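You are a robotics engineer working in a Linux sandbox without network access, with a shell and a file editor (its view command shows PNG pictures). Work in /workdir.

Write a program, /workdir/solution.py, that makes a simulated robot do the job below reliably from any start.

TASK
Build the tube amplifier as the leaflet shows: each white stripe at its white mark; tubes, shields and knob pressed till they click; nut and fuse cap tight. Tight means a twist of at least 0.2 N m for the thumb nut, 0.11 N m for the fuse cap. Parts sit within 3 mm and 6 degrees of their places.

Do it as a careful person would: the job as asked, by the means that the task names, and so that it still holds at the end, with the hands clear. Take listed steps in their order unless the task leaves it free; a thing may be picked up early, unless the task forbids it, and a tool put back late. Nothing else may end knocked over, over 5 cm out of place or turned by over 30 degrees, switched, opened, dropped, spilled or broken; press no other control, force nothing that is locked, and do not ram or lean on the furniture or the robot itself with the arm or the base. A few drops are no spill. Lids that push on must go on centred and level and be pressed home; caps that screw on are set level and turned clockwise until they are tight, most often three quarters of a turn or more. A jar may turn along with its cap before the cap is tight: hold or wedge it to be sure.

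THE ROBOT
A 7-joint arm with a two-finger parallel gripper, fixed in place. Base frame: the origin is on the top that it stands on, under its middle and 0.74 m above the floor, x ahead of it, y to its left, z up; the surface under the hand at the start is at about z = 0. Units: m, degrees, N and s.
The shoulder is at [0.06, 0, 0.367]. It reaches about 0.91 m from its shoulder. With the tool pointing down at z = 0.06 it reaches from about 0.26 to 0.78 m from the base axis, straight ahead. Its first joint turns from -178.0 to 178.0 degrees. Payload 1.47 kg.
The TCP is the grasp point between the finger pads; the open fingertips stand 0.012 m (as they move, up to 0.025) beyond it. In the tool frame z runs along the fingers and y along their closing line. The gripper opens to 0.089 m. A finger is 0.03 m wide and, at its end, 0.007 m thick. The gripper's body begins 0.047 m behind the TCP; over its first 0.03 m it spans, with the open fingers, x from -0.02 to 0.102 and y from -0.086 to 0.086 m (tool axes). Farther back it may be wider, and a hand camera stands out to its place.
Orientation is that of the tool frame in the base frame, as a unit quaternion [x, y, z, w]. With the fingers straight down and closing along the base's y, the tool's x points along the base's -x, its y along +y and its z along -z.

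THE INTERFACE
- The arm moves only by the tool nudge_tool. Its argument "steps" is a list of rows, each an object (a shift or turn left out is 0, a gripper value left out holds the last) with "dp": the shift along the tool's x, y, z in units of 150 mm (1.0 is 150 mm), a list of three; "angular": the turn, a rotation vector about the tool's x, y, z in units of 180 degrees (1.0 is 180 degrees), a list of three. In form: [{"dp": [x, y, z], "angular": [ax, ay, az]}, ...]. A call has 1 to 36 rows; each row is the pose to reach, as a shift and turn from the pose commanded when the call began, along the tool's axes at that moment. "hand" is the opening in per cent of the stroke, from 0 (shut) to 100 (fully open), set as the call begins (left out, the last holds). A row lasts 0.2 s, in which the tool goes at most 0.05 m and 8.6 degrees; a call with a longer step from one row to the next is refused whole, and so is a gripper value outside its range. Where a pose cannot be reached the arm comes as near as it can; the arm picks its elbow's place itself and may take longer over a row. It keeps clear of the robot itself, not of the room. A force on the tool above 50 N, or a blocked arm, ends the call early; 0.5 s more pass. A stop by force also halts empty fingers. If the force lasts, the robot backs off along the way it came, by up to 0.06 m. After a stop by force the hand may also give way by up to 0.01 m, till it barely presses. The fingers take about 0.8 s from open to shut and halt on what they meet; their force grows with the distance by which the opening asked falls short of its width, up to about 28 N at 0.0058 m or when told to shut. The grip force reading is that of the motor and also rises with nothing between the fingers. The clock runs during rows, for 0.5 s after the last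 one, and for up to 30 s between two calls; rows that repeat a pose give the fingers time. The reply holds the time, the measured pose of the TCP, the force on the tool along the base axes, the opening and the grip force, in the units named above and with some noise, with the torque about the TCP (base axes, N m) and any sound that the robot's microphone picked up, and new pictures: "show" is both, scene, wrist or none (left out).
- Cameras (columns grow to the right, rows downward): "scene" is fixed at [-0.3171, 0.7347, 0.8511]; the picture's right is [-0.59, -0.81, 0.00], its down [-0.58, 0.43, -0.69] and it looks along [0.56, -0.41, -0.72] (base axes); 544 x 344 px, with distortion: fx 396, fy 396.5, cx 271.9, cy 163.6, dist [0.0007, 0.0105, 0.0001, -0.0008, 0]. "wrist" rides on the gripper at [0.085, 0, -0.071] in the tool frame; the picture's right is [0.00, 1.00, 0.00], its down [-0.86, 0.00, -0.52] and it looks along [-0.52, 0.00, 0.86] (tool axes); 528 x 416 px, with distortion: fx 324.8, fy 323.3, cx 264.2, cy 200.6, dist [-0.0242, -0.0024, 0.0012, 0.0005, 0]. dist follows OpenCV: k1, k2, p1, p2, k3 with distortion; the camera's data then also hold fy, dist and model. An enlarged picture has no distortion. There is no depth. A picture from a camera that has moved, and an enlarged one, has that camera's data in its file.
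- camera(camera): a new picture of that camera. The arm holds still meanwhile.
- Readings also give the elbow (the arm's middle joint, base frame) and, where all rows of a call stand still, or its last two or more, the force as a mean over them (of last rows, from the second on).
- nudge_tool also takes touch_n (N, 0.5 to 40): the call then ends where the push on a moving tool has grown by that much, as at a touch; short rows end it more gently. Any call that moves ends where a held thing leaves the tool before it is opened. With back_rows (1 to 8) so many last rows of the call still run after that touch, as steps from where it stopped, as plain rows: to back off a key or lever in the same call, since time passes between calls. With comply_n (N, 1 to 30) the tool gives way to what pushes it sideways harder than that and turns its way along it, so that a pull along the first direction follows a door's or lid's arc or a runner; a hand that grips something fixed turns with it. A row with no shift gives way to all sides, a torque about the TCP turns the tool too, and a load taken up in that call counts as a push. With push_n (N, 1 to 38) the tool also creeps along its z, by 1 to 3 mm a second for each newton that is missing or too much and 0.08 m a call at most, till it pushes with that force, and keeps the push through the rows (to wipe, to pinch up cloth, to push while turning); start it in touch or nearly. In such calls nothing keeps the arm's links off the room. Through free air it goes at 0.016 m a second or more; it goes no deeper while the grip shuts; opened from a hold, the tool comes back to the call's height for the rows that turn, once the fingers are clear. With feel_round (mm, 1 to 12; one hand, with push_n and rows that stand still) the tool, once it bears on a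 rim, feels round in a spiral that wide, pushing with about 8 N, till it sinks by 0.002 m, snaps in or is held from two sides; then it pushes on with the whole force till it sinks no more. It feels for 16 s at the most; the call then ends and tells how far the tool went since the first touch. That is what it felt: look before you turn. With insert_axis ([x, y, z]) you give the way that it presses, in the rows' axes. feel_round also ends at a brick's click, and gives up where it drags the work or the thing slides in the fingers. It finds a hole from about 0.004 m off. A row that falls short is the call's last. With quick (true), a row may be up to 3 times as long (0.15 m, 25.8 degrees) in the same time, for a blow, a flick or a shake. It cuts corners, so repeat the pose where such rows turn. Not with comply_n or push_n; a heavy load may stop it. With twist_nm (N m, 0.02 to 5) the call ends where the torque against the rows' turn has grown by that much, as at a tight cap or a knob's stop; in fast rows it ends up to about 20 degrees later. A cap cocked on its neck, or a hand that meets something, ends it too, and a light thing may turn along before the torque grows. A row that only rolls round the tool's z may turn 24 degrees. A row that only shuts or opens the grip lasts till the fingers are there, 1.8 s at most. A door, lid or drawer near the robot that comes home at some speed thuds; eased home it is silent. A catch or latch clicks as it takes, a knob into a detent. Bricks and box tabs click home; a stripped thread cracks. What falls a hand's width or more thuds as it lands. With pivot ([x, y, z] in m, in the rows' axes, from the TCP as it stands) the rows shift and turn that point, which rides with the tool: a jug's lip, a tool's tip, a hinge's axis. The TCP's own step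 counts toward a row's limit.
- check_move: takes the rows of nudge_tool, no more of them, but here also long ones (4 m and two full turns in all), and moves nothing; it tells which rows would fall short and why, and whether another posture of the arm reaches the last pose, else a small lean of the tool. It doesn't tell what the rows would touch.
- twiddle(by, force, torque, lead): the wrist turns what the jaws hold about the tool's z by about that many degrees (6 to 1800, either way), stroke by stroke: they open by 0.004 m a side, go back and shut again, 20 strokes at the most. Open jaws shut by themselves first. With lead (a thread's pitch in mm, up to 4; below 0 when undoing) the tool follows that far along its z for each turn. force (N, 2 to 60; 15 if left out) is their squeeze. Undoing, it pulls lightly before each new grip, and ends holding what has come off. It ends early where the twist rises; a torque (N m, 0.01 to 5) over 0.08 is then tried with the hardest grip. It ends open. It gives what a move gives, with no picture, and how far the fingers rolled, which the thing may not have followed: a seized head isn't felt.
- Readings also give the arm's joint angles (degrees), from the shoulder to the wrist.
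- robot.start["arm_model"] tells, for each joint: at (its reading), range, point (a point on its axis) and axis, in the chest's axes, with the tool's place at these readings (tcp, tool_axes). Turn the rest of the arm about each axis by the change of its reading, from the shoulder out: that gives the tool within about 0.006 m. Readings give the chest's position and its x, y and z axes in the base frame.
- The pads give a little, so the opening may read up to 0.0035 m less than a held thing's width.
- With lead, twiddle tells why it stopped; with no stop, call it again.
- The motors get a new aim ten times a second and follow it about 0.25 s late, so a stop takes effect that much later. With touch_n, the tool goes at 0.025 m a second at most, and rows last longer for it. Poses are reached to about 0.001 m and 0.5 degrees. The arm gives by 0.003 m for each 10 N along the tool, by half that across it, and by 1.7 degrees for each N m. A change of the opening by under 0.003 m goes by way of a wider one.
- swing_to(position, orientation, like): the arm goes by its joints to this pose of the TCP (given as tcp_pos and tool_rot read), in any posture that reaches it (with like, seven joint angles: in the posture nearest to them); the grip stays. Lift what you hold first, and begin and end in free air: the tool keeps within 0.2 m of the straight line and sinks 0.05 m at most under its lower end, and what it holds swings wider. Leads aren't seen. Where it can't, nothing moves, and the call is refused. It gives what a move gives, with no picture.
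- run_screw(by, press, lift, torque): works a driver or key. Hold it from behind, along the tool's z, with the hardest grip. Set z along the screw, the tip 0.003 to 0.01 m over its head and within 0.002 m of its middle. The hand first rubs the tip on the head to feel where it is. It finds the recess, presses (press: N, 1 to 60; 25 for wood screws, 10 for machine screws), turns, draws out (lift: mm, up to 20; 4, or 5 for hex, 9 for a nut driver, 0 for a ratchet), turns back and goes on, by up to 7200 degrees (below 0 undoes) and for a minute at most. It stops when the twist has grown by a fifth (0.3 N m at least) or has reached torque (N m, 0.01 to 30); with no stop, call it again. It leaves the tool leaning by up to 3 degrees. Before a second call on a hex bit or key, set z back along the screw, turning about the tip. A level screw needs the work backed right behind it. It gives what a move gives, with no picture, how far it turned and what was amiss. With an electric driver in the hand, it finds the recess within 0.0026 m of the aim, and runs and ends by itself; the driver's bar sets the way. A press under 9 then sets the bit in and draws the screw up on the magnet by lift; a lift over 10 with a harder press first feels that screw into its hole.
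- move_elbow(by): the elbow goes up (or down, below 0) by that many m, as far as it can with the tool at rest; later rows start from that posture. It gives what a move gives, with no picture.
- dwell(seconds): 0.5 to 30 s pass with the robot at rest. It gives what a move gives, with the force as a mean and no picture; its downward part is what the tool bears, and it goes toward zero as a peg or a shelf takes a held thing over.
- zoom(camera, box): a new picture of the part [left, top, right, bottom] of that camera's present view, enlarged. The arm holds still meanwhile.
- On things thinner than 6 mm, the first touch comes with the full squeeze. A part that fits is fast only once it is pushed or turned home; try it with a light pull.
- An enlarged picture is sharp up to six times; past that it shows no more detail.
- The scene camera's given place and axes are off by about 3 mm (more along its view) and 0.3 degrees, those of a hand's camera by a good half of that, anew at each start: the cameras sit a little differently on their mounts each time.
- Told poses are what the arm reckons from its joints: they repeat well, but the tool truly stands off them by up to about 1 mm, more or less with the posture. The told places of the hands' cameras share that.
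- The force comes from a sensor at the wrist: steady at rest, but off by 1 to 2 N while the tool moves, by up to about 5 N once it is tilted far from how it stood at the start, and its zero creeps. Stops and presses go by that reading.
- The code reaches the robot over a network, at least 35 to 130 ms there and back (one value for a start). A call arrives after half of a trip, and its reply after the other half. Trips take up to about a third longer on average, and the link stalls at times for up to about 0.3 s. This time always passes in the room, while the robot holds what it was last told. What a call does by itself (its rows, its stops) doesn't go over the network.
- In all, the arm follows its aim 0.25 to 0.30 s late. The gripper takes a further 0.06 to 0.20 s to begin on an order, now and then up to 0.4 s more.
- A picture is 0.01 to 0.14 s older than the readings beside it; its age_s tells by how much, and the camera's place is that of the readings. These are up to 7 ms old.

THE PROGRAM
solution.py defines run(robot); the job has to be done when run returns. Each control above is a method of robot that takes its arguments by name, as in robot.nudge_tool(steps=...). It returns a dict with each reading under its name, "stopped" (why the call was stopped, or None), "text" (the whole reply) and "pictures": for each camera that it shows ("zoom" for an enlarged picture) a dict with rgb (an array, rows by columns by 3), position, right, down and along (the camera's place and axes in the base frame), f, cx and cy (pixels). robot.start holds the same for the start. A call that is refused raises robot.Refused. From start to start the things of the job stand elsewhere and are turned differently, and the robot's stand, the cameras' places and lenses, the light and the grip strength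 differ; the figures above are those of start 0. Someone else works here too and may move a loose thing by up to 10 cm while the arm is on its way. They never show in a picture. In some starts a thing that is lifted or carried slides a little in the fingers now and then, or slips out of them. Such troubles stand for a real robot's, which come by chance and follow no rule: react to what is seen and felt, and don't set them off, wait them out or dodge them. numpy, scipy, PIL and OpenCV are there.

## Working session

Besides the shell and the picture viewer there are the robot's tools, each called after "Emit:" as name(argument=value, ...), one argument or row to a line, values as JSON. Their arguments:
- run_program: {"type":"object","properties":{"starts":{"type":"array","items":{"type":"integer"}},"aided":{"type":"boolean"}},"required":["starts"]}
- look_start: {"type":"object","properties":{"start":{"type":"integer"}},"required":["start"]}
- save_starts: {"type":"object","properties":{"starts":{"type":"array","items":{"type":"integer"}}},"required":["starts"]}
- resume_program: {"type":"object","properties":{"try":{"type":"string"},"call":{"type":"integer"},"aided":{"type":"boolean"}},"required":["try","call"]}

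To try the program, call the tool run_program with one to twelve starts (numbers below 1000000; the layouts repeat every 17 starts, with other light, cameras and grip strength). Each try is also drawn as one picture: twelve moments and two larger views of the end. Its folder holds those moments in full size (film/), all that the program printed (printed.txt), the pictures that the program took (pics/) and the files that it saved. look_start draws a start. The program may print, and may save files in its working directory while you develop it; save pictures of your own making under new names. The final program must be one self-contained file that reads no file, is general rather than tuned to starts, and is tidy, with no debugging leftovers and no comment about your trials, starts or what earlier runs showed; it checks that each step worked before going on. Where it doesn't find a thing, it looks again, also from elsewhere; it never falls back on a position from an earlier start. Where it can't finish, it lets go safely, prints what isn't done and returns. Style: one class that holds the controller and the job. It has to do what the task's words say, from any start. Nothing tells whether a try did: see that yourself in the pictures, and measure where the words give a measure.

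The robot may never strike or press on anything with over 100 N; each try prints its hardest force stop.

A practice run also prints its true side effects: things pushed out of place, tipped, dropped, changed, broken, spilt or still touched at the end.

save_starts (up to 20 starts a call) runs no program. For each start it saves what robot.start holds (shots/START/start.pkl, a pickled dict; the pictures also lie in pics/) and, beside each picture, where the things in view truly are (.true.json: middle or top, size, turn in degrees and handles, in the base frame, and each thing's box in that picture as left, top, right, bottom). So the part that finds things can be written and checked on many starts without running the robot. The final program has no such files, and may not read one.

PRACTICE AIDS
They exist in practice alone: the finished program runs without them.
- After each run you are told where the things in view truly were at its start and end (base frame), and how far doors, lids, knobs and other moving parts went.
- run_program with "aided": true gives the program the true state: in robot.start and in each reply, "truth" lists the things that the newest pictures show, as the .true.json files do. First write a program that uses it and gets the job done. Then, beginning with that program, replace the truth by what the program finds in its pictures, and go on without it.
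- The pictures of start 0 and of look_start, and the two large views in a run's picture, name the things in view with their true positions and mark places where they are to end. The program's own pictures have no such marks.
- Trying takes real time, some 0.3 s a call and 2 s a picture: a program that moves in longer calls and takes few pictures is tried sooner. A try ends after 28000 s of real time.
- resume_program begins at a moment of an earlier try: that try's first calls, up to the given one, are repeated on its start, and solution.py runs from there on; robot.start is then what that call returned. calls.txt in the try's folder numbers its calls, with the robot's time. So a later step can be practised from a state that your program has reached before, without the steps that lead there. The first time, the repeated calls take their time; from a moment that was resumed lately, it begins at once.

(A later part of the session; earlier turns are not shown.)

Emit:
run_program(
  starts=[31,21,32],
  aided=true,
)

```text
start 31: the program ran to its end; ended at 599 s after 580 calls; force stops 0; side effects: none; picture: runs/014_start31/film.png
truly, at the start (base frame, m): amplifier chassis middle [0.324, -0.105, 0.06], turned -135.0 degrees; transformer cover middle [0.185, -0.47, 0.029], turned -36.0 degrees; tall vacuum tube middle [0.616, 0.103, 0.056], turned -94.0 degrees; tall vacuum tube middle [0.225, 0.139, 0.017], turned 46.0 degrees; short vacuum tube middle [0.593, 0.037, 0.042], turned -84.0 degrees; short vacuum tube middle [0.323, 0.157, 0.037], turned 0.0 degrees; tube shield middle [0.611, 0.239, 0.039], turned 27.0 degrees; tube shield middle [0.445, 0.257, 0.039], turned -175.0 degrees; thumb nut middle [0.133, -0.201, 0.007],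 turned -63.0 degrees; amplifier knob middle [0.064, -0.41, 0.009], turned -87.0 degrees; tube holder middle [0.571, 0.081, 0.009], turned -109.0 degrees
truly, at the end (base frame, m): amplifier chassis middle [0.318, -0.106, 0.06], turned -134.0 degrees; transformer cover middle [0.287, -0.19, 0.079], turned -134.0 degrees; fuse middle [0.073, -0.133, 0.016], turned -150.0 degrees; tall vacuum tube middle [0.359, -0.124, 0.102], turned -134.0 degrees; tall vacuum tube middle [0.245, 0.319, 0.051], turned 45.0 degrees; short vacuum tube middle [0.303, -0.07, 0.088], turned -135.0 degrees; short vacuum tube middle [0.354, -0.018, 0.088], turned -136.0 degrees; tube shield middle [0.303, -0.07, 0.089], turned 6.0 degrees; tube shield middle [0.354, -0.018, 0.089], turned 36.0 degrees; thumb nut middle [0.286, -0.19, 0.117], turned 2.0 degrees; fuse cap middle [0.253, -0.107, 0.076], turned -121.0 degrees; amplifier knob middle [0.212, -0.149, 0.062], turned -136.0 degrees; tube holder middle [0.571, 0.081, 0.009], turned -109.0 degrees; leaflet middle [0.52, -0.261, 0.133], turned -136.0 degrees; fuse block middle [0.073, -0.133, 0.007], turned -150.0 degrees
NO LOOK
fuse: there is no way to take it
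NO LOOK
tall tube: there is no way to take it
NO LOOK
NO LOOK
cpu 37.036591742 calls 580 pics 57 robot time 599.1

start 21: the program ran to its end; ended at 597 s after 545 calls; force stops 0; side effects: none; picture: runs/014_start21/film.png
truly, at the start (base frame, m): amplifier chassis middle [0.255, 0.085, 0.06], turned -97.0 degrees; transformer cover middle [0.249, -0.284, 0.029], turned 113.0 degrees; tall vacuum tube middle [0.34, 0.37, 0.056], turned -74.0 degrees; tall vacuum tube middle [0.271, 0.299, 0.056], turned -109.0 degrees; short vacuum tube middle [0.341, 0.3, 0.042], turned -64.0 degrees; short vacuum tube middle [0.212, 0.524, 0.037], turned -96.0 degrees; tube shield middle [0.169, 0.334, 0.039], turned 80.0 degrees; tube shield middle [0.245, 0.457, 0.039], turned -4.0 degrees; thumb nut middle [0.258, -0.109, 0.007], turned -155.0 degrees; fuse cap middle [0.313, -0.107, 0.013], turned 124.0 degrees; amplifier knob middle [0.447, -0.181, 0.009], turned 53.0 degrees; leaflet middle [0.516, 0.184, 0.133], turned -92.0 degrees; fuse block middle [0.313, -0.179, 0.007], turned -76.0 degrees
truly, at the end (base frame, m): amplifier chassis middle [0.255, 0.085, 0.06], turned -97.0 degrees; transformer cover middle [0.281, -0.001, 0.079], turned 83.0 degrees; tall vacuum tube middle [0.299, 0.096, 0.102], turned -97.0 degrees; tall vacuum tube middle [0.307, 0.167, 0.102], turned -97.0 degrees; short vacuum tube middle [0.221, 0.105, 0.088], turned -97.0 degrees; short vacuum tube middle [0.23, 0.176, 0.089], turned -98.0 degrees; tube shield middle [0.221, 0.105, 0.089], turned 23.0 degrees; tube shield middle [0.23, 0.176, 0.089], turned -26.0 degrees; thumb nut middle [0.281, -0.001, 0.12], turned 71.0 degrees; fuse cap middle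 [0.204, 0.044, 0.076], turned 24.0 degrees; amplifier knob middle [0.197, -0.013, 0.062], turned -97.0 degrees; tube holder middle [0.305, 0.334, 0.009], turned -89.0 degrees; leaflet middle [0.516, 0.184, 0.133], turned -92.0 degrees; fuse block middle [0.313, -0.179, 0.007], turned -76.0 degrees
NO LOOK
NO LOOK
cpu 26.218497553 calls 545 pics 62 robot time 597.0

start 32: the program ran to its end; ended at 249 s after 969 calls; force stops 0; side effects: none; picture: runs/014_start32/film.png
truly, at the start (base frame, m): amplifier chassis middle [0.292, 0.134, 0.06], turned -23.0 degrees; fuse middle [0.482, -0.005, 0.016], turned -30.0 degrees; tall vacuum tube middle [0.105, 0.525, 0.017], turned 136.0 degrees; tall vacuum tube middle [0.092, 0.278, 0.017], turned -7.0 degrees; short vacuum tube middle [0.126, 0.374, 0.037], turned 35.0 degrees; short vacuum tube middle [0.13, 0.463, 0.037], turned 101.0 degrees; tube shield middle [-0.057, 0.411, 0.039], turned -62.0 degrees; tube shield middle [-0.006, 0.47, 0.039], turned 142.0 degrees; thumb nut middle [0.544, -0.051, 0.007], turned -43.0 degrees; fuse cap middle [0.52, 0.049, 0.013], turned 8.0 degrees; amplifier knob middle [0.483, -0.24, 0.009], turned 171.0 degrees; fuse block middle [0.482, -0.005, 0.007], turned -30.0 degrees; leaflet middle [0.474, 0.312, 0.133], turned -46.0 degrees
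truly, at the end (base frame, m): amplifier chassis middle [0.292, 0.134, 0.06], turned -23.0 degrees; tall vacuum tube middle [0.105, 0.525, 0.017], turned 136.0 degrees; tall vacuum tube middle [0.092, 0.278, 0.017], turned -7.0 degrees; short vacuum tube middle [0.126, 0.374, 0.037], turned 35.0 degrees; short vacuum tube middle [0.13, 0.463, 0.037], turned 101.0 degrees; tube shield middle [-0.057, 0.411, 0.039], turned -62.0 degrees; tube shield middle [-0.006, 0.47, 0.039], turned 142.0 degrees; thumb nut middle [0.544, -0.051, 0.007], turned -43.0 degrees; fuse cap middle [0.52, 0.049, 0.013], turned 8.0 degrees; tube holder middle [-0.016, 0.249, 0.009], turned -9.0 degrees; leaflet middle [0.474, 0.312, 0.133], turned -46.0 degrees
NO VIEW 0 0.03
NO VIEW -0.29 0.14
NO VIEW -0.29 -0.14
cover: there is no way to take it
thumb nut: there is no way to take it
fuse: there is no way to take it
fuse cap: there is no way to take it
knob: there is no way to take it
NO LOOK
tall tube: there is no way to take it
NO LOOK
tall tube: there is no way to take it
cpu 144.903120813 calls 969 pics 16 robot time 249.3
```

```bash
cd /workdir; head -30 runs/014_start32/log.txt | cut -c1-260; echo; grep -c . runs/014_start21/log.txt; grep -n "check \[" runs/014_start21/log.txt | cut -c1-220 | awk 'NR<=4'; grep "short" runs/014_start21/log.txt | grep check | cut -c1-200 | head -20
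```

```text
1 survey 2 {'hand': 100} t1 p 525.9 -5.4 360.6 F 0.3 0.5 -0.5 Mz 0.0 o88.8 q 93 -30 -80 112 -30 76 -157 
2 survey/look_at/reachable check ['would fall short: row 7, 8, 9, 10, 11, 12, 13, 14, 15, 16, 17, 18 (row 7: joint 7 at its end (1 is at the shoulder); short by 0.008 m and 7.0 degrees; another posture of ']
3 survey/look_at/reachable check ['would fall short: row 7, 8, 9, 10, 11, 12, 13, 14, 15, 16, 17, 18 (row 7: joint 7 at its end (1 is at the shoulder); short by 0.006 m and 5.0 degrees; another posture of ']
4 survey/look_at/reachable check ['would fall short: row 8, 9, 10, 11, 12, 13, 14, 15, 16, 17, 18, 19 (row 8: joint 7 at its end (1 is at the shoulder); short by 0.017 m and 14.0 degrees; another posture o']
5 survey/look_at/reachable check ["would fall short: row 8, 9, 10, 11, 12, 13, 14, 15, 16, 17, 18, 19 (row 8: the arm would meet the robot's body; short by 0.016 m and 12.0 degrees; another posture of the "]
6 survey/look_at/reachable check ['would fall short: row 8, 9, 10, 11, 12, 13, 14, 15, 16, 17, 18, 19, 20 (row 8: joint 7 at its end (1 is at the shoulder); short by 0.007 m and 5.0 degrees; another postur']
7 survey/look_at/reachable check ["would fall short: row 8, 9, 10, 11, 12, 13, 14, 15, 16, 17, 18, 19, 20, 21 (row 8: the arm would meet the robot's body; short by 0.007 m and 5.0 degrees; another posture "]
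8 survey/look_at/reachable check ['would fall short: row 7, 8, 9, 10, 11, 12, 13, 14, 15, 16, 17, 18, 19 (row 7: joint 7 at its end (1 is at the shoulder); short by 0.006 m and 8.0 degrees; another posture']
9 survey/look_at/reachable check ['would fall short: row 8, 9, 10, 11, 12, 13, 14, 15, 16, 17, 18, 19, 20 (row 8: joint 7 at its end (1 is at the shoulder); short by 0.005 m and 3.0 degrees; another postur']
10 survey/look_at/reachable check ['would fall short: row 7, 8, 9, 10, 11, 12, 13, 14, 15, 16, 17, 18 (row 7: joint 7 at its end (1 is at the shoulder); short by 0.01 m and 10.0 degrees; another posture of ']
11 survey/look_at/reachable check ['would fall short: row 22, 23, 24, 25, 26, 27, 28 (row 22: joint 2, 7 at its end (1 is at the shoulder); short by 0.002 m and 78.0 degrees; another posture of the arm reac']
12 survey/look_at/reachable check ['would fall short: row 22, 23, 24, 25, 26, 27, 28, 29 (row 22: joint 2, 7 at its end (1 is at the shoulder); short by 0.002 m and 81.0 degrees; another posture of the arm ']
13 survey/look_at/reachable check ['would fall short: row 7, 8, 9, 10, 11, 12, 13, 14, 15, 16, 17, 18 (row 7: joint 7 at its end (1 is at the shoulder); short by 0.008 m and 7.0 degrees; another posture of ']
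14 survey/look_at/reachable check ['would fall short: row 23, 24, 25, 26, 27, 28, 29, 30, 31 (row 23: joint 2, 7 at its end (1 is at the shoulder); short by 0.002 m and 82.0 degrees; another posture of the ']
15 survey/look_at/reachable check ['would fall short: row 23, 24, 25, 26, 27, 28, 29 (row 23: joint 2, 7 at its end (1 is at the shoulder); short by 0.002 m and 78.0 degrees; another posture of the arm reac']
16 survey/look_at/reachable check ['would fall short: row 8, 9, 10, 11, 12, 13, 14, 15, 16, 17, 18, 19, 20, 21 (row 8: joint 7 at its end (1 is at the shoulder); short by 0.004 m and 3.0 degrees; another po']
17 survey/look_at/reachable check ['would fall short: row 8, 9, 10, 11, 12, 13, 14, 15, 16, 17, 18, 19, 20 (row 8: joint 7 at its end (1 is at the shoulder); short by 0.014 m and 15.0 degrees; another postu']
18 survey/look_at/reachable check ['would fall short: row 9, 10, 11, 12, 13, 14, 15, 16, 17, 18, 19, 20, 21, 22, 23 (row 9: joint 7 at its end (1 is at the shoulder); short by 0.008 m and 6.0 degrees; anoth']
19 survey/look_at/reachable check ['would fall short: row 23, 24, 25, 26, 27, 28, 29, 30, 31 (row 23: joint 2, 7 at its end (1 is at the shoulder); short by 0.002 m and 82.0 degrees; another posture of the ']
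20 survey/look_at/reachable check ['would fall short: row 9, 10, 11, 12, 13, 14, 15, 16, 17, 18, 19, 20, 21, 22, 23 (row 9: joint 7 at its end (1 is at the shoulder); short by 0.011 m and 8.0 degrees; anoth']
21 survey/look_at/reachable check ['would fall short: row 24, 25, 26, 27, 28, 29, 30 (row 24: joint 2, 7 at its end (1 is at the shoulder); short by 0.002 m and 75.0 degrees; another posture of the arm reac']
22 survey/look_at/reachable check ['would fall short: row 7, 8, 9, 10, 11, 12, 13, 14, 15, 16, 17, 18, 19 (row 7: joint 7 at its end (1 is at the shoulder); short by 0.006 m and 8.0 degrees; another posture']
23 survey/look_at/reachable check ['would fall short: row 8, 9, 10, 11, 12, 13, 14, 15, 16, 17, 18, 19, 20, 21 (row 8: joint 7 at its end (1 is at the shoulder); short by 0.009 m and 6.0 degrees; another po']
24 survey/look_at/reachable check ['would fall short: row 9, 10, 11, 12, 13, 14, 15, 16, 17, 18, 19, 20, 21, 22, 23 (row 9: joint 7 at its end (1 is at the shoulder); short by 0.008 m and 6.0 degrees; anoth']
25 survey/look_at/reachable check ['would fall short: row 23, 24, 25, 26, 27, 28, 29, 30, 31 (row 23: joint 2, 7 at its end (1 is at the shoulder); short by 0.002 m and 81.0 degrees; another posture of the ']
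26 survey/look_at/reachable check ['would fall short: row 9, 10, 11, 12, 13, 14, 15, 16, 17, 18, 19, 20, 21, 22, 23, 24 (row 9: joint 7 at its end (1 is at the shoulder); short by 0.009 m and 7.0 degrees; a']
27 survey/look_at/reachable check ['would fall short: row 8, 9, 10, 11, 12, 13, 14, 15, 16, 17, 18, 19, 20, 21 (row 8: joint 7 at its end (1 is at the shoulder); short by 0.007 m and 5.0 degrees; another po']
28 survey/look_at/reachable check ['would fall short: row 8, 9, 10, 11, 12, 13, 14, 15, 16, 17, 18, 19, 20 (row 8: joint 7 at its end (1 is at the shoulder); short by 0.016 m and 13.0 degrees; another postu']
29 survey/look_at/reachable check ['would fall short: row 9, 10, 11, 12, 13, 14, 15, 16, 17, 18, 19, 20, 21, 22, 23 (row 9: joint 7 at its end (1 is at the shoulder); short by 0.01 m and 7.0 degrees; anothe']
30 survey/look_at/reachable check ["would fall short: row 23, 24, 25, 26, 27, 28, 29, 30 (row 23: the arm would meet the robot's body; short by 0.002 m and 77.0 degrees; another posture of the arm reaches t"]

581
2:2 survey/look_at/reachable check ["would fall short: row 8, 9, 10, 11, 12, 13, 14, 15, 16, 17, 18 (row 8: the arm would meet the robot's body; short by 0.002 m and 3.0 degrees; another posture of the arm r"]
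3:3 survey/look_at/reachable check ["would fall short: row 9, 10, 11, 12, 13, 14, 15, 16, 17, 18 (row 9: the arm would meet the robot's body; short by 0.007 m and 9.0 degrees; another posture of the arm reac"]
4:4 survey/look_at/reachable check ['would fall short: row 9, 10, 11, 12, 13, 14, 15, 16, 17, 18, 19 (row 9: joint 2, 7 at its end (1 is at the shoulder); short by 0.008 m and 10.0 degrees; another posture o']
5:5 survey/look_at/reachable check ["would fall short: row 9, 10, 11, 12, 13, 14, 15, 16, 17, 18, 19 (row 9: the arm would meet the robot's body; short by 0.006 m and 7.0 degrees; another posture of the arm "]
2 survey/look_at/reachable check ["would fall short: row 8, 9, 10, 11, 12, 13, 14, 15, 16, 17, 18 (row 8: the arm would meet the robot's body; short by 0.002 m and 3.0 degrees; another posture of the 
3 survey/look_at/reachable check ["would fall short: row 9, 10, 11, 12, 13, 14, 15, 16, 17, 18 (row 9: the arm would meet the robot's body; short by 0.007 m and 9.0 degrees; another posture of the arm
4 survey/look_at/reachable check ['would fall short: row 9, 10, 11, 12, 13, 14, 15, 16, 17, 18, 19 (row 9: joint 2, 7 at its end (1 is at the shoulder); short by 0.008 m and 10.0 degrees; another post
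5 survey/look_at/reachable check ["would fall short: row 9, 10, 11, 12, 13, 14, 15, 16, 17, 18, 19 (row 9: the arm would meet the robot's body; short by 0.006 m and 7.0 degrees; another posture of the
6 survey/look_at/reachable check ['would fall short: row 10, 11, 12, 13, 14, 15, 16, 17, 18, 19, 20 (row 10: joint 2, 7 at its end (1 is at the shoulder); short by 0.015 m and 17.0 degrees; another po
7 survey/look_at/reachable check ["would fall short: row 10, 11, 12, 13, 14, 15, 16, 17, 18, 19, 20 (row 10: the arm would meet the robot's body; short by 0.013 m and 15.0 degrees; another posture of 
8 survey/look_at/reachable check ['would fall short: row 22, 23, 24, 25, 26, 27, 28 (row 22: joint 2, 7 at its end (1 is at the shoulder); short by 0.001 m and 82.0 degrees; another posture of the arm
9 survey/look_at/reachable check ['would fall short: row 22, 23, 24, 25, 26, 27, 28, 29, 30 (row 22: joint 2, 7 at its end (1 is at the shoulder); short by 0.001 m and 86.0 degrees; another posture of
10 survey/look_at/reachable check ["would fall short: row 8, 9, 10, 11, 12, 13, 14, 15, 16, 17, 18, 19, 20 (row 8: the arm would meet the robot's body; short by 0.002 m and 4.0 degrees; another postur
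11 survey/look_at/reachable check ['would fall short: row 23, 24, 25, 26, 27, 28, 29, 30, 31, 32 (row 23: joint 2, 7 at its end (1 is at the shoulder); short by 0.002 m and 86.0 degrees; another postu
12 survey/look_at/reachable check ['would fall short: row 23, 24, 25, 26, 27, 28, 29, 30 (row 23: joint 2, 7 at its end (1 is at the shoulder); short by 0.002 m and 83.0 degrees; another posture of th
255 inspect/look_at/reachable check ['would fall short: row 24, 25, 26, 27, 28, 29 (row 24: joint 7 at its end (1 is at the shoulder); short by 0.0 m and 47.0 degrees; another posture of the arm reach
256 inspect/look_at/reachable check ['would fall short: row 24, 25, 26, 27, 28, 29 (row 24: joint 7 at its end (1 is at the shoulder); short by 0.001 m and 44.0 degrees; another posture of the arm rea
257 inspect/look_at/reachable check ['would fall short: row 24, 25, 26, 27, 28, 29 (row 24: joint 7 at its end (1 is at the shoulder); short by 0.001 m and 45.0 degrees; another posture of the arm rea
258 inspect/look_at/reachable check ['would fall short: row 24, 25, 26, 27, 28, 29 (row 24: joint 7 at its end (1 is at the shoulder); short by 0.001 m and 44.0 degrees; another posture of the arm rea
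259 inspect/look_at/reachable check ['would fall short: row 23, 24, 25, 26, 27, 28, 29 (row 23: joint 7 at its end (1 is at the shoulder); short by 0.001 m and 53.0 degrees; another posture of the arm
260 inspect/look_at/reachable check ['would fall short: row 24, 25, 26, 27, 28, 29 (row 24: joint 7 at its end (1 is at the shoulder); short by 0.0 m and 43.0 degrees; another posture of the arm reach
261 inspect/look_at/reachable check ['would fall short: row 24, 25, 26, 27, 28, 29 (row 24: joint 7 at its end (1 is at the shoulder); short by 0.001 m and 44.0 degrees; another posture of the arm rea
262 inspect/look_at/reachable check ['would fall short: row 23, 24, 25, 26, 27, 28, 29 (row 23: joint 7 at its end (1 is at the shoulder); short by 0.002 m and 49.0 degrees; another posture of the arm
263 inspect/look_at/reachable check ['would fall short: row 24, 25, 26, 27, 28, 29 (row 24: joint 7 at its end (1 is at the shoulder); short by 0.001 m and 43.0 degrees; another posture of the arm rea
```

```bash
cd /workdir; sed -n '/===== cover/,/===== fuse \[/p' runs/014_start21/log.txt | cut -c1-230
```

```text
===== cover [ 0.249 -0.284  0.   ] upright
41 inspect/look_at/reachable check ['every row is in reach']
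42 locate/inspect/look_at 13  t41 p 247.9 -268.5 119.2 F -0.2 0.1 0.4 Mz 0.01 o88.9 q 45 -6 -103 158 -15 21 -134 
43 fit/locate/inspect zoom
44 choose/choose/fingers 1 {'hand': 76.4} t43 p 247.8 -268.4 119.2 F -0.2 -0.2 0.0 Mz 0.0 o68.0 q 44 -6 -103 158 -15 21 -134 
45 choose/choose/reachable check ['every row is in reach']
plan   1.2/16
46 fit/take/travel 10  t46 p 251.8 -282.7 144.8 F 0.0 -0.2 -1.4 Mz 0.0 o68.0 q 8 2 -58 150 -24 36 -52 
47 fit/take/check_place zoom
48 fit/take 2  t47 p 251.4 -283.1 93.1 F -0.2 0.0 -1.0 Mz 0.02 o68.0 q 1 17 -48 151 -6 23 -63 
49 fit/take/settle 1  t48 p 251.4 -283.0 89.2 F -0.1 -0.1 -1.0 Mz 0.0 o68.0 q 0 18 -47 151 -5 22 -64 
50 fit/take 7 {'touch_n': 5} t50 p 251.2 -283.6 54.4 F -0.1 -0.3 -0.8 Mz 0.01 o68.0 q -8 25 -37 150 1 16 -67 
51 fit/take/fingers 1 {'hand': 0.0} t52 p 251.2 -283.4 54.5 F 0.0 -0.2 -0.8 Mz 0.02 o56.1 q -8 25 -37 150 1 16 -67 
52 fit/take 3  t53 p 251.1 -282.9 74.6 F -0.2 0.1 -2.1 Mz 0.01 o56.1 q -3 21 -42 151 -2 20 -65 
53 fit/take 3  t54 p 251.2 -282.3 145.1 F -0.2 0.1 -2.1 Mz 0.02 o56.1 q 10 2 -60 150 -24 36 -51 
54 fit/travel 10  t57 p 282.5 -3.3 219.5 F 0.0 -0.2 -1.9 Mz 0.0 o56.1 q 22 -30 -25 160 -11 64 15 
55 fit/check_grip zoom
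grip [{'name': 'transformer cover', 'centre': [0.28, -0.003, 0.194], 'size': [0.056, 0.07, 0.058], 'yaw': 83.0, 'tilt': 0, 'foot_top_z': [0.165, 0.223]}] [ 0.2803 -0.0029  0.194 ]
56 fit/check_chassis camera
57 fit/insert 2  t58 p 282.5 -3.3 170.8 F 0.0 0.2 -1.6 Mz 0.02 o56.1 q 23 -21 -27 163 -10 52 13 
58 fit/insert/settle 1  t59 p 282.6 -2.5 164.5 F -0.1 0.4 -1.8 Mz 0.03 o56.1 q 23 -20 -27 163 -10 51 13 
59 fit/insert/settle 1  t60 p 283.0 -2.8 160.6 F -0.4 0.1 -1.9 Mz 0.01 o56.1 q 24 -19 -28 163 -9 50 12 
60 fit/insert/settle 1  t60 p 283.0 -2.5 162.2 F -0.3 0.2 -1.9 Mz 0.03 o56.1 q 23 -19 -27 164 -10 50 13 
61 fit/insert/settle 1  t61 p 282.3 -2.8 161.6 F -0.3 0.2 -1.7 Mz 0.02 o56.1 q 23 -19 -27 164 -10 50 12 
62 fit/insert 15 {'touch_n': 4} t62 p 282.7 -2.3 156.6 F -0.2 0.4 -1.5 Mz -0.01 o56.1 q 24 -18 -28 164 -9 49 12 ["stopped in row 3: the force on the tool changed by as much as was asked; the commanded pose now lies on the row's li
63 fit/insert 3 {'push_n': 8, 'feel_round': 3} t69 p 282.9 -0.8 104.5 F -0.5 0.0 0.3 Mz 0.01 o56.1 q 27 -4 -29 165 -1 34 6 ['the tool went since the first touch: [-0.0003, 0.0012, -0.0501]', 'stopped in row 3: it sank and bears ag
64 fit/let_go/fingers 1 {'hand': 76.52} t70 p 283.0 -0.8 104.5 F -0.2 -0.1 -0.6 Mz 0.01 o68.4 q 27 -4 -29 165 -1 34 6 
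65 fit/let_go 4  t71 p 283.0 -1.0 174.9 F 0.0 0.0 -0.5 Mz 0.02 o68.4 q 22 -22 -26 163 -10 53 13 
===== thumb nut [ 0.258 -0.109  0.   ] upright
66 inspect/look_at/reachable check ['every row is in reach']
67 locate/inspect/look_at 5  t73 p 261.6 -107.6 115.7 F -0.5 0.2 -0.1 Mz 0.01 o68.4 q 11 -10 -43 167 -14 34 -4 
68 fit/locate/inspect zoom
69 choose/choose/fingers 1 {'hand': 43.82} t74 p 261.7 -107.1 115.6 F -0.6 0.1 -0.4 Mz 0.0 o39.2 q 11 -11 -43 167 -14 34 -3 
70 choose/choose/reachable check ['every row is in reach']
plan   6.7/16
71 fit/take/travel 2  t76 p 261.3 -109.8 120.9 F -0.5 0.0 -0.7 Mz 0.0 o39.2 q 11 -8 -41 163 -11 40 5 
72 fit/take/check_place zoom
73 fit/take 3  t77 p 261.2 -110.1 52.1 F -0.3 -0.1 -0.4 Mz 0.01 o39.2 q 13 15 -34 161 24 24 -20 
74 fit/take/settle 1  t78 p 261.8 -111.2 47.8 F -0.5 -0.3 -0.4 Mz -0.01 o39.2 q 12 17 -32 161 26 23 -22 
75 fit/take 4 {'touch_n': 5} t79 p 260.9 -110.2 31.5 F -0.5 -0.3 -0.5 Mz -0.01 o39.2 q 7 21 -26 160 33 21 -26 
76 fit/take/fingers 1 {'hand': 0.0} t81 p 260.4 -110.1 31.4 F -0.6 0.2 0.3 Mz 0.02 o27.5 q 8 21 -26 160 33 21 -26 
77 fit/take 3  t82 p 260.4 -110.3 51.1 F -0.3 0.1 -1.1 Mz 0.0 o27.5 q 13 16 -34 161 25 24 -20 
78 fit/take 3  t83 p 261.2 -110.3 121.0 F 0.0 0.5 -1.3 Mz 0.02 o27.5 q 18 -10 -49 163 -14 40 7 
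79 fit/travel 7  t85 p 283.1 -1.0 210.8 F -0.1 0.0 -1.6 Mz 0.02 o27.5 q 32 -30 -30 160 -18 64 5 
80 fit/check_grip zoom
grip [{'name': 'thumb nut', 'centre': [0.28, -0.002, 0.186], 'size': [0.027, 0.027, 0.014], 'yaw': -117.0, 'tilt': 0, 'foot_top_z': [0.179, 0.193]}] [ 0.2805 -0.0016  0.1864]
81 fit/check_chassis camera
82 fit/insert 2  t86 p 283.2 -3.3 162.6 F -0.3 -0.3 -1.3 Mz 0.02 o27.5 q 32 -20 -33 163 -18 52 3 
83 fit/insert/settle 1  t87 p 283.2 -1.5 156.9 F 0.1 -0.4 -1.0 Mz 0.0 o27.5 q 33 -19 -34 164 -18 50 3 
84 fit/insert/settle 1  t88 p 283.0 -1.7 156.6 F 0.0 -0.1 -1.5 Mz 0.02 o27.5 q 33 -18 -34 163 -17 50 2 
85 fit/insert/settle 1  t89 p 283.2 -1.6 156.2 F -0.1 0.1 -1.3 Mz 0.02 o27.5 q 33 -19 -34 164 -17 50 3 
86 fit/insert/settle 1  t90 p 283.5 -2.7 152.8 F -0.1 0.0 -1.5 Mz 0.01 o27.5 q 33 -18 -34 164 -17 49 2 
87 fit/insert/settle 1  t90 p 283.2 -1.6 153.7 F -0.1 -0.1 -1.5 Mz 0.01 o27.5 q 33 -18 -34 164 -17 49 2 
88 fit/insert/settle 1  t91 p 283.2 -1.7 153.4 F 0.0 -0.4 -1.5 Mz 0.0 o27.5 q 33 -18 -34 163 -16 49 2 
89 fit/insert 9 {'touch_n': 4} t93 p 283.9 -1.3 149.4 F 0.0 1.0 -0.5 Mz 0.01 o27.5 q 33 -16 -34 163 -16 48 2 ["stopped in row 5: the force on the tool changed by as much as was asked; the commanded pose now lies on the row's line,
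90 fit/screw 1  t94 p 283.9 -1.4 149.4 F 0.9 1.3 1.6 Mz 0.01 o27.5 q 33 -16 -34 163 -16 48 2 
91 fit/screw 12 {'twist_nm': 0.24} t97 p 281.0 -5.8 148.9 F -0.4 3.7 3.7 Mz -0.02 o27.5 q 14 -26 -33 173 2 37 60 
92 fit/screw/fingers 1 {'hand': 39.33} t98 p 281.0 -5.8 148.9 F -0.3 0.0 0.2 Mz -0.02 o34.8 q 14 -26 -33 173 2 37 60 
93 fit/screw 21  t103 p 280.8 0.5 147.8 F 0.1 -0.3 -0.1 Mz 0.0 o34.8 q 36 -25 -29 172 -42 45 -39 
94 fit/screw/fingers 1 {'hand': 0.0} t105 p 281.2 0.5 148.0 F 1.6 -0.5 0.2 Mz 0.01 o27.9 q 36 -25 -29 172 -42 45 -39 
95 fit/screw 1  t105 p 281.2 0.5 148.0 F -0.3 -1.0 3.6 Mz 0.02 o27.9 q 36 -25 -29 172 -42 45 -39 
96 fit/screw 21 {'twist_nm': 0.24} t110 p 281.3 -3.8 147.5 F 4.6 11.5 2.6 Mz 0.0 o27.3 q 14 -26 -32 173 3 36 59 
97 fit/screw/fingers 1 {'hand': 39.33} t112 p 281.2 -3.7 147.4 F -0.6 0.2 0.2 Mz -0.01 o35.2 q 14 -26 -32 173 4 36 59 
98 fit/screw 21  t116 p 279.5 -3.1 146.2 F 0.1 -0.2 -0.3 Mz 0.0 o35.2 q 35 -24 -28 172 -42 44 -40 
99 fit/screw/fingers 1 {'hand': 0.0} t118 p 281.0 -2.9 147.0 F 2.7 -0.3 0.1 Mz -0.01 o27.5 q 35 -24 -28 172 -42 44 -40 
100 fit/screw 1  t119 p 281.0 -2.9 147.0 F 2.0 0.6 2.2 Mz -0.02 o27.5 q 35 -24 -28 172 -42 44 -40 
101 fit/screw 21 {'twist_nm': 0.24} t123 p 280.1 1.5 146.3 F 7.0 16.3 3.2 Mz 0.04 o27.3 q 14 -25 -31 174 5 36 59 
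102 fit/screw/fingers 1 {'hand': 39.33} t126 p 280.0 1.5 146.2 F -0.4 0.2 0.2 Mz -0.02 o35.2 q 14 -25 -32 174 5 36 59 
103 fit/screw 21  t130 p 278.0 -10.3 144.7 F 0.1 -0.2 -0.2 Mz 0.0 o35.2 q 33 -24 -28 172 -43 44 -40 
104 fit/screw/fingers 1 {'hand': 0.0} t132 p 279.7 -10.2 145.8 F 3.5 -0.6 -0.3 Mz 0.01 o27.3 q 33 -24 -28 172 -43 44 -40 
105 fit/screw 1  t133 p 279.7 -10.2 145.8 F 0.5 -3.4 5.8 Mz 0.03 o27.3 q 33 -24 -28 172 -43 44 -40 
106 fit/screw 21 {'twist_nm': 0.24} t138 p 278.8 8.2 144.4 F 6.3 16.6 2.3 Mz 0.1 o27.3 q 15 -25 -31 174 7 35 58 
107 fit/screw/fingers 1 {'hand': 39.33} t140 p 278.8 8.2 144.4 F -0.8 -0.2 0.3 Mz -0.02 o35.2 q 15 -25 -31 174 7 35 58 
108 fit/screw 21  t145 p 276.8 -15.8 143.6 F 0.3 -0.5 -0.4 Mz -0.01 o35.2 q 32 -24 -28 172 -44 44 -40 
109 fit/screw/fingers 1 {'hand': 0.0} t146 p 279.1 -15.6 143.5 F 4.9 -1.4 -0.4 Mz -0.08 o24.9 q 32 -23 -28 172 -43 44 -40 
110 fit/screw 1  t147 p 279.1 -15.6 143.5 F 3.6 -2.0 0.4 Mz -0.07 o24.9 q 32 -23 -28 172 -43 44 -40 
111 fit/screw 21 {'twist_nm': 0.24} t151 p 256.8 4.0 141.6 F -0.6 0.4 -0.5 Mz 0.02 o0.0 q 24 -18 -32 167 -3 47 20 ['stopped in row 16: the held thing left the tool; the commanded pose is now the measured one']
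112 fit/let_go/fingers 1 {'hand': 13.48} t152 p 256.9 4.1 141.5 F -1.7 2.0 -0.2 Mz 0.05 o12.1 q 24 -18 -32 167 -3 47 20 
113 fit/let_go 4  t153 p 257.1 2.1 212.2 F -0.4 0.4 -0.3 Mz 0.02 o12.1 q 19 -32 -27 163 -7 66 25 
===== fuse [ 0.313 -0.179  0.   ] upright
```

```bash
cd /workdir; f(){ grep -v "check \[\|settle\|zoom$\|camera$\|look_at\|^plan\|fit/take [0-9] " | sed "s/stopped in row/row/; s/the commanded pose.*//; s/the force on the tool changed by as much as was asked/touch/; s/{'name.*'centre'//; s/'size.*'yaw'//" | cut -c1-215; }; sed -n '/===== fuse \[/,/===== shield/p' runs/014_start21/log.txt | f | grep -v "screw/fingers\|choose\|take/" | head -75
```

```text
===== fuse [ 0.313 -0.179  0.   ] upright
127 fit/travel 10  t169 p 209.4 45.1 175.5 F 0.0 0.1 -1.0 Mz 0.03 o5.9 q 39 -28 -27 168 -11 64 12 
grip [: [0.204, 0.044, 0.143], : -27.0, 'tilt': 1, 'foot_top_z': [0.127, 0.159]}] [0.2039 0.0439 0.1426]
130 fit/insert 2  t170 p 209.4 44.5 128.8 F 0.2 0.1 -1.2 Mz 0.02 o5.9 q 41 -16 -29 170 -9 50 9 
137 fit/insert 11 {'touch_n': 4} t176 p 209.6 44.8 117.8 F 0.2 -0.2 -0.9 Mz 0.0 o5.9 q 42 -12 -30 170 -8 46 8 ["row 4: touch; 
138 fit/insert 3 {'push_n': 8, 'feel_round': 3} t185 p 208.8 47.4 98.8 F 0.3 -1.5 -0.2 Mz 0.03 o5.9 q 44 -6 -29 170 -3 41 6 ['the tool went since the first touch: [-0.0005, 0.0021, -0.0002]', 'row 3: it sank and bea
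139 fit/let_go/fingers 1 {'hand': 20.11} t186 p 208.8 47.4 98.7 F 0.3 -0.1 -1.2 Mz 0.02 o18.0 q 44 -6 -29 170 -3 41 6 
140 fit/let_go 4  t188 p 208.7 47.8 168.7 F 0.2 -0.3 -1.1 Mz 0.0 o18.0 q 39 -26 -25 168 -10 62 13 
===== fuse cap [ 0.313 -0.107  0.   ] upright
157 fit/travel 13  t208 p 207.3 47.1 167.0 F 0.5 -0.1 -1.3 Mz 0.01 o25.3 q 59 -31 -32 170 -27 65 -2 
grip [: [0.204, 0.043, 0.141], : -156.0, 'tilt': 0, 'foot_top_z': [0.129, 0.154]}] [0.204  0.0428 0.1411]
160 fit/insert 2  t209 p 207.4 47.2 120.6 F 0.6 -0.3 -0.8 Mz 0.0 o25.3 q 61 -17 -36 171 -27 49 -2 
167 fit/insert 6 {'touch_n': 4} t216 p 206.8 47.3 108.3 F 0.7 0.2 -0.3 Mz -0.01 o25.3 q 61 -13 -36 172 -27 44 -2 ["row 3: touch; 
168 fit/screw 1  t216 p 206.7 47.3 108.2 F 0.2 -0.4 3.1 Mz 0.01 o25.3 q 61 -12 -36 172 -27 44 -2 
169 fit/screw 9 {'twist_nm': 0.13} t219 p 208.7 43.6 107.0 F 0.7 6.3 -1.6 Mz 0.01 o25.3 q 48 -13 -45 172 -4 41 20 
171 fit/screw 11  t223 p 204.0 46.4 106.5 F 0.7 -0.5 -0.4 Mz -0.01 o33.7 q 61 -15 -31 175 -36 44 -9 
173 fit/screw 1  t225 p 204.3 46.2 106.5 F 2.7 -4.3 4.4 Mz 0.03 o25.5 q 61 -14 -31 175 -36 44 -9 
174 fit/screw 11 {'twist_nm': 0.13} t228 p 205.5 44.0 105.9 F -0.6 3.9 3.2 Mz 0.03 o25.5 q 48 -12 -46 172 -2 42 19 
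176 fit/screw 11  t233 p 203.5 44.2 104.8 F 0.5 -0.2 -0.7 Mz -0.02 o33.7 q 58 -13 -28 175 -34 43 -10 
178 fit/screw 1  t235 p 203.9 44.4 105.0 F -0.1 -1.2 3.9 Mz 0.01 o25.5 q 58 -13 -28 175 -34 43 -10 
179 fit/screw 11 {'twist_nm': 0.13} t237 p 204.0 44.3 104.5 F -2.3 5.1 4.0 Mz 0.06 o25.5 q 47 -11 -44 172 0 41 17 
181 fit/screw 11  t242 p 203.8 42.3 103.8 F 0.4 -0.5 -0.6 Mz -0.02 o34.1 q 56 -12 -26 175 -34 42 -11 
183 fit/screw 1  t244 p 203.3 42.3 103.7 F -0.8 -1.0 3.1 Mz 0.0 o26.0 q 56 -12 -26 175 -34 42 -11 
184 fit/screw 11 {'twist_nm': 0.13} t247 p 201.8 45.1 103.3 F -3.4 5.3 4.3 Mz 0.08 o26.0 q 46 -11 -43 172 1 41 17 
186 fit/screw 11  t252 p 203.3 39.6 102.0 F 0.5 -0.5 -0.5 Mz -0.02 o34.1 q 55 -12 -25 175 -35 42 -10 
188 fit/screw 1  t254 p 202.1 39.4 102.1 F -2.8 -1.1 5.3 Mz -0.04 o25.5 q 55 -12 -25 175 -34 42 -10 
189 fit/screw 11 {'twist_nm': 0.13} t256 p 199.0 45.5 101.5 F -3.8 2.6 5.3 Mz 0.05 o25.5 q 46 -10 -42 172 2 41 16 
191 fit/screw 11  t261 p 203.2 38.5 101.3 F 0.7 0.0 -0.8 Mz -0.02 o33.7 q 55 -11 -25 175 -34 42 -11 
193 fit/screw 1  t263 p 202.0 38.4 101.0 F -0.9 -1.1 4.6 Mz -0.03 o25.3 q 55 -11 -25 175 -34 42 -11 
194 fit/screw 11 {'twist_nm': 0.13} t266 p 197.9 45.8 100.5 F -4.6 5.7 6.0 Mz 0.07 o25.3 q 46 -9 -42 172 3 41 15 
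196 fit/screw 11  t270 p 202.1 36.5 99.3 F 0.3 -0.2 -0.5 Mz 0.0 o34.3 q 54 -11 -24 175 -35 41 -10 
198 fit/screw 1  t272 p 201.4 36.5 99.2 F -3.1 -1.3 5.0 Mz 0.02 o25.3 q 54 -11 -24 175 -35 41 -11 
199 fit/screw 11 {'twist_nm': 0.13} t276 p 195.7 46.0 98.7 F -5.1 8.8 4.9 Mz 0.12 o25.3 q 47 -9 -42 172 3 40 15 
201 fit/screw 11  t280 p 202.0 34.4 97.8 F 0.4 -0.2 -0.7 Mz -0.01 o34.1 q 54 -10 -25 175 -36 40 -10 
203 fit/screw 1  t282 p 200.9 34.2 97.6 F -4.4 2.8 4.1 Mz 0.02 o25.3 q 54 -10 -25 175 -36 40 -10 
204 fit/screw 11 {'twist_nm': 0.13} t286 p 193.3 46.5 97.1 F -3.9 8.9 -0.2 Mz 0.13 o25.3 q 47 -9 -42 173 3 40 15 
206 fit/screw 11  t291 p 202.1 31.5 96.7 F 0.4 0.1 -0.6 Mz -0.01 o34.1 q 53 -10 -25 176 -37 40 -10 
208 fit/screw 1  t293 p 200.1 31.2 96.7 F -5.8 2.5 5.1 Mz 0.04 o24.9 q 53 -10 -25 176 -36 40 -10 
209 fit/screw 11 {'twist_nm': 0.13} t296 p 190.2 47.1 96.0 F -7.3 7.2 7.1 Mz 0.1 o24.4 q 46 -9 -41 174 3 39 15 
211 fit/screw 11  t301 p 201.8 29.4 94.8 F 0.0 -0.1 -0.7 Mz 0.01 o34.1 q 52 -10 -24 176 -38 39 -10 
213 fit/screw 1  t303 p 199.1 28.1 96.0 F -6.5 -2.2 10.5 Mz 0.07 o23.1 q 52 -11 -24 176 -37 40 -10 
214 fit/screw 11 {'twist_nm': 0.13} t306 p 187.0 48.2 95.2 F -10.3 5.9 14.1 Mz 0.11 o22.9 q 46 -9 -41 174 4 39 15 
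216 fit/screw 11  t311 p 201.0 26.2 93.5 F 0.3 -0.3 -0.2 Mz -0.01 o33.7 q 51 -10 -25 176 -38 39 -10 
218 fit/screw 1  t313 p 196.5 19.9 94.0 F -3.8 -17.4 10.9 Mz -0.01 o0.0 q 51 -10 -25 177 -39 40 -10 
219 fit/screw 11 {'twist_nm': 0.13} t316 p 179.0 54.5 92.9 F -2.6 1.1 -0.5 Mz 0.03 o0.0 q 47 -10 -39 175 5 38 15 ['row 11: the torque grew by the amount asked; 
220 fit/let_go/fingers 1 {'hand': 13.48} t317 p 178.5 53.2 93.6 F -0.5 0.4 -0.4 Mz 0.03 o12.1 q 47 -9 -39 175 4 38 14 
221 fit/let_go 4  t318 p 179.1 52.1 163.5 F -0.3 0.1 -1.2 Mz 0.02 o12.1 q 35 -34 -31 174 -8 62 26 
===== knob [ 0.447 -0.181  0.   ] upright
235 fit/travel 30  t344 p 201.8 -10.7 156.8 F -0.2 -0.2 -0.9 Mz 0.0 o31.7 q 42 -34 -38 172 -32 65 1 
grip [: [0.197, -0.014, 0.133], : -97.0, 'tilt': 0, 'foot_top_z': [0.124, 0.142]}] [ 0.1968 -0.0139  0.1331]
238 fit/insert 2  t346 p 202.6 -11.9 109.1 F 0.1 -0.4 -1.2 Mz 0.0 o31.7 q 45 -16 -43 174 -33 47 1 
245 fit/insert 8 {'touch_n': 4} t352 p 201.9 -11.3 95.8 F -0.5 1.4 -0.7 Mz -0.01 o31.7 q 46 -11 -44 174 -32 41 0 ["row 4: touch; 
246 fit/insert 3 {'push_n': 8, 'feel_round': 3} t355 p 201.7 -9.7 85.6 F -0.2 0.5 -0.1 Mz 0.0 o31.7 q 49 -5 -44 173 -27 37 -2 ['the tool went since the first touch: [0.0, 0.001, -0.0091]', 'heard: snap', 'row 3: it 
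247 fit/let_go/fingers 1 {'hand': 49.1} t357 p 201.7 -9.7 85.5 F 0.1 0.1 -1.0 Mz 0.02 o43.6 q 49 -5 -44 173 -27 37 -2 
248 fit/let_go 4  t358 p 201.4 -9.6 155.3 F 0.2 -0.2 -1.0 Mz 0.0 o43.6 q 42 -32 -37 172 -31 64 1 
===== tall tube [0.34  0.37  0.005] upright
304 fit/take 11 {'touch_n': 5} t387 p 340.8 371.9 87.5 F 0.2 0.0 0.1 Mz 0.01 o47.5 q 62 28 -8 122 2 37 -23 
308 fit/travel 8  t394 p 300.3 96.1 206.1 F -0.2 0.0 -0.4 Mz 0.01 o35.2 q 45 -27 -21 161 -17 53 -15 
grip [: [0.299, 0.094, 0.174], : -97.0, 'tilt': 0, 'foot_top_z': [0.123, 0.225]}] [0.299  0.0943 0.174 ]
311 fit/insert 2  t395 p 299.0 95.4 158.1 F 0.2 0.3 -0.4 Mz 0.01 o35.2 q 45 -18 -23 165 -17 40 -16 
318 fit/insert 9 {'touch_n': 4} t402 p 299.6 96.3 144.0 F 0.0 0.4 -0.6 Mz 0.02 o34.8 q 45 -14 -24 165 -16 36 -17 ["row 5: touch; 
319 fit/insert 3 {'push_n': 8, 'feel_round': 3} t404 p 299.7 97.0 133.8 F 0.0 0.1 0.8 Mz 0.02 o35.2 q 46 -11 -24 165 -16 33 -17 ['the tool went since the first touch: [-0.0003, 0.0009, -0.0008]', 'heard: snap', 'row
320 fit/let_go/fingers 1 {'hand': 53.03} t406 p 299.7 97.0 133.8 F -0.1 -0.1 0.2 Mz 0.01 o46.9 q 46 -11 -24 165 -16 33 -17 
321 fit/let_go 4  t407 p 299.8 96.8 204.6 F 0.2 0.0 0.0 Mz 0.0 o46.9 q 44 -27 -20 162 -16 52 -16 
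===== tall tube [0.271 0.299 0.005] upright
NO LOOK
376 fit/take 11 {'touch_n': 5} t432 p 271.6 299.0 85.0 F 0.1 -0.2 0.2 Mz 0.02 o47.5 q 51 14 3 150 -3 16 36 
380 fit/travel 5  t438 p 308.1 166.4 202.5 F -0.3 0.0 -0.3 Mz 0.0 o35.2 q 40 -22 -7 161 -4 41 4 
grip [: [0.308, 0.167, 0.173], : -97.0, 'tilt': 0, 'foot_top_z': [0.122, 0.224]}] [0.3074 0.1661 0.1729]
383 fit/insert 2  t439 p 308.5 165.7 155.2 F -0.2 -0.2 -0.4 Mz 0.01 o35.2 q 40 -12 -7 163 -4 29 4 
388 fit/insert 9 {'touch_n': 4} t445 p 307.7 166.9 131.6 F 1.5 4.6 -3.4 Mz 0.03 o35.2 q 41 -7 -7 164 -2 22 2 ['heard: snap', "row 9: touch; 
389 fit/let_go/fingers 1 {'hand': 53.03} t447 p 307.7 166.9 131.5 F -0.3 -0.1 0.5 Mz 0.01 o47.3 q 41 -7 -7 164 -2 22 2 
390 fit/let_go 4  t448 p 307.1 165.4 202.1 F 0.0 0.0 0.0 Mz 0.01 o47.3 q 40 -22 -6 161 -4 41 3 
===== short tube [0.341 0.3   0.005] upright
NO LOOK
```

```bash
cd /workdir; f(){ grep -v "check \[\|settle\|zoom$\|camera$\|look_at\|^plan\|fit/take [0-9] " | sed "s/stopped in row/row/; s/the commanded pose.*//; s/the force on the tool changed by as much as was asked/touch/; s/{'name.*'centre'//; s/'size.*'yaw'//" | cut -c1-215; }; grep -A14 "put_down" runs/014_start31/log.txt | f | head -12; grep "insert" runs/014_start31/log.txt | f | grep "touch\|feel" | head -30;  grep "screw" runs/014_start31/log.txt | f | tail -12
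```

```text
265 fit/set_aside/put_down 3  t411 p 239.3 336.9 47.2 F 0.7 3.0 -2.6 Mz -0.22 o35.7 q 67 61 16 89 -38 98 -8 
269 fit/set_aside/put_down 12 {'touch_n': 2.5} t416 p 239.7 337.2 36.8 F 0.4 3.0 -1.2 Mz -0.21 o35.7 q 67 63 16 88 -38 98 -7 ["row 9: touch; 
270 put_down/let_go/fingers 1 {'hand': 53.6} t417 p 239.7 337.1 36.7 F 0.6 2.9 -1.9 Mz -0.21 o48.3 q 67 63 16 88 -38 98 -7 
271 set_aside/put_down/let_go 4  t419 p 239.6 336.4 106.7 F 0.9 2.9 -2.1 Mz -0.24 o48.3 q 66 52 17 94 -37 102 -9 
65 fit/insert 15 {'touch_n': 4} t66 p 290.4 -189.1 156.2 F 0.6 -1.0 -1.0 Mz 0.03 o56.1 q -42 -12 3 163 2 30 4 ["row 3: touch; 
66 fit/insert 3 {'push_n': 8, 'feel_round': 3} t72 p 294.0 -190.4 102.1 F -0.3 -0.1 -0.1 Mz 0.0 o56.1 q -42 2 3 162 0 17 5 ['the tool went since the first touch: [0.0021, -0.0001, -0.0506]', 'row 3: it sank and bear
92 fit/insert 8 {'touch_n': 4} t99 p 293.8 -187.9 145.5 F 1.0 -0.1 -0.6 Mz -0.01 o27.6 q -28 -5 -4 157 -25 37 -45 ["row 6: touch; 
157 fit/insert 7 {'touch_n': 4} t239 p 258.2 -109.4 107.2 F 0.5 -0.6 -0.3 Mz -0.02 o25.5 q -1 -4 -28 164 -5 35 1 ["row 4: touch; 
210 fit/insert 9 {'touch_n': 4} t345 p 215.2 -152.4 91.2 F 2.7 -1.2 -0.6 Mz -0.01 o31.5 q -16 -1 -30 166 5 30 4 ["row 7: touch; 
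211 fit/insert 3 {'push_n': 8, 'feel_round': 3} t347 p 215.6 -152.5 85.4 F 0.7 -1.1 0.5 Mz -0.01 o31.5 q -16 1 -30 166 8 29 2 ['the tool went since the first touch: [0.0003, -0.0002, -0.0008]', 'heard: snap', 'row 3
247 fit/insert 9 {'touch_n': 4} t387 p 360.5 -125.3 131.2 F 4.2 2.3 -3.1 Mz -0.08 o35.1 q -28 -2 5 158 1 24 -28 ['heard: snap', "row 9: touch; 
481 fit/insert 8 {'touch_n': 4} t485 p 306.0 -70.5 125.0 F 1.4 0.9 -0.5 Mz 0.0 o27.6 q 18 -11 -38 166 -13 31 7 ["row 6: touch; 
482 fit/insert 3 {'push_n': 8, 'feel_round': 3} t487 p 306.2 -70.7 116.2 F 0.5 0.2 0.8 Mz 0.01 o27.6 q 20 -8 -39 165 -9 29 5 ['the tool went since the first touch: [0.0003, 0.0003, -0.0007]', 'heard: snap', 'row 3: 
529 fit/insert 9 {'touch_n': 4} t526 p 355.6 -18.4 113.2 F 3.6 0.1 -4.8 Mz 0.05 o26.7 q 10 -2 -14 164 -4 18 -25 ['heard: snap', "row 9: touch; 
554 fit/insert 20 {'touch_n': 4} t556 p 302.8 -70.9 156.1 F 0.9 0.3 -0.3 Mz 0.0 o38.4 q 3 -17 -19 165 -14 40 -10 ["row 13: touch; 
555 fit/insert 3 {'push_n': 8, 'feel_round': 3} t561 p 305.1 -70.0 124.1 F 1.7 -0.1 0.3 Mz -0.01 o38.4 q 4 -9 -20 165 -12 31 -11 ['the tool went since the first touch: [0.0011, 0.0004, -0.0006]', 'heard: snap', 'row
577 fit/insert 20 {'touch_n': 4} t592 p 352.9 -18.7 154.4 F 0.7 0.5 0.4 Mz 0.01 o38.7 q -19 -14 17 164 7 29 16 ["row 13: touch; 
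578 fit/insert 3 {'push_n': 8, 'feel_round': 3} t596 p 355.4 -18.7 122.4 F 0.8 0.7 -0.3 Mz -0.01 o38.4 q -21 -5 18 164 3 20 18 ['the tool went since the first touch: [0.0023, -0.0001, -0.0319]', 'heard: snap', 'row 
173 fit/screw 1  t283 p 254.0 -108.3 103.2 F 5.6 -1.4 1.4 Mz -0.03 o25.2 q -8 -9 -16 173 -51 26 -41 
174 fit/screw 24 {'twist_nm': 0.13} t288 p 254.6 -106.9 101.9 F -4.3 -1.1 11.0 Mz -0.02 o25.2 q -13 -10 -23 174 40 21 46 
175 fit/screw/fingers 1 {'hand': 38.2} t290 p 254.6 -106.9 101.9 F -0.9 -0.2 0.2 Mz -0.02 o33.6 q -13 -10 -23 174 40 21 46 
176 fit/screw 24  t296 p 257.1 -105.7 100.2 F 1.1 0.6 -1.2 Mz -0.02 o33.6 q -9 -8 -14 173 -51 25 -40 
177 fit/screw/fingers 1 {'hand': 0.0} t297 p 255.5 -105.4 100.1 F -2.0 1.6 -0.3 Mz -0.04 o25.5 q -9 -8 -14 173 -51 25 -40 
178 fit/screw 1  t298 p 255.5 -105.4 100.1 F -4.4 2.5 6.0 Mz -0.06 o25.5 q -9 -8 -14 173 -51 25 -40 
179 fit/screw 24 {'twist_nm': 0.13} t303 p 252.8 -110.0 98.9 F -13.1 -1.8 10.9 Mz 0.02 o25.2 q -15 -8 -22 174 42 21 43 
180 fit/screw/fingers 1 {'hand': 38.2} t304 p 252.8 -110.0 98.9 F -0.9 -0.2 0.3 Mz -0.02 o33.6 q -15 -8 -22 174 42 21 43 
181 fit/screw 24  t310 p 261.5 -103.0 98.1 F -1.1 3.4 -1.5 Mz -0.08 o33.9 q -10 -6 -13 172 -52 24 -38 
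182 fit/screw/fingers 1 {'hand': 0.0} t311 p 257.6 -101.4 98.0 F -8.9 6.3 4.1 Mz -0.14 o25.2 q -9 -7 -13 172 -51 25 -39 
183 fit/screw 1  t312 p 257.6 -101.4 97.9 F -9.9 6.6 7.7 Mz -0.09 o25.2 q -9 -7 -13 172 -51 25 -39 
184 fit/screw 24 {'twist_nm': 0.13} t317 p 257.4 -113.8 96.9 F -0.7 -1.1 0.0 Mz 0.02 o25.2 q -15 -1 -20 164 15 33 14 ['row 18: the torque grew by the amount asked; 
```

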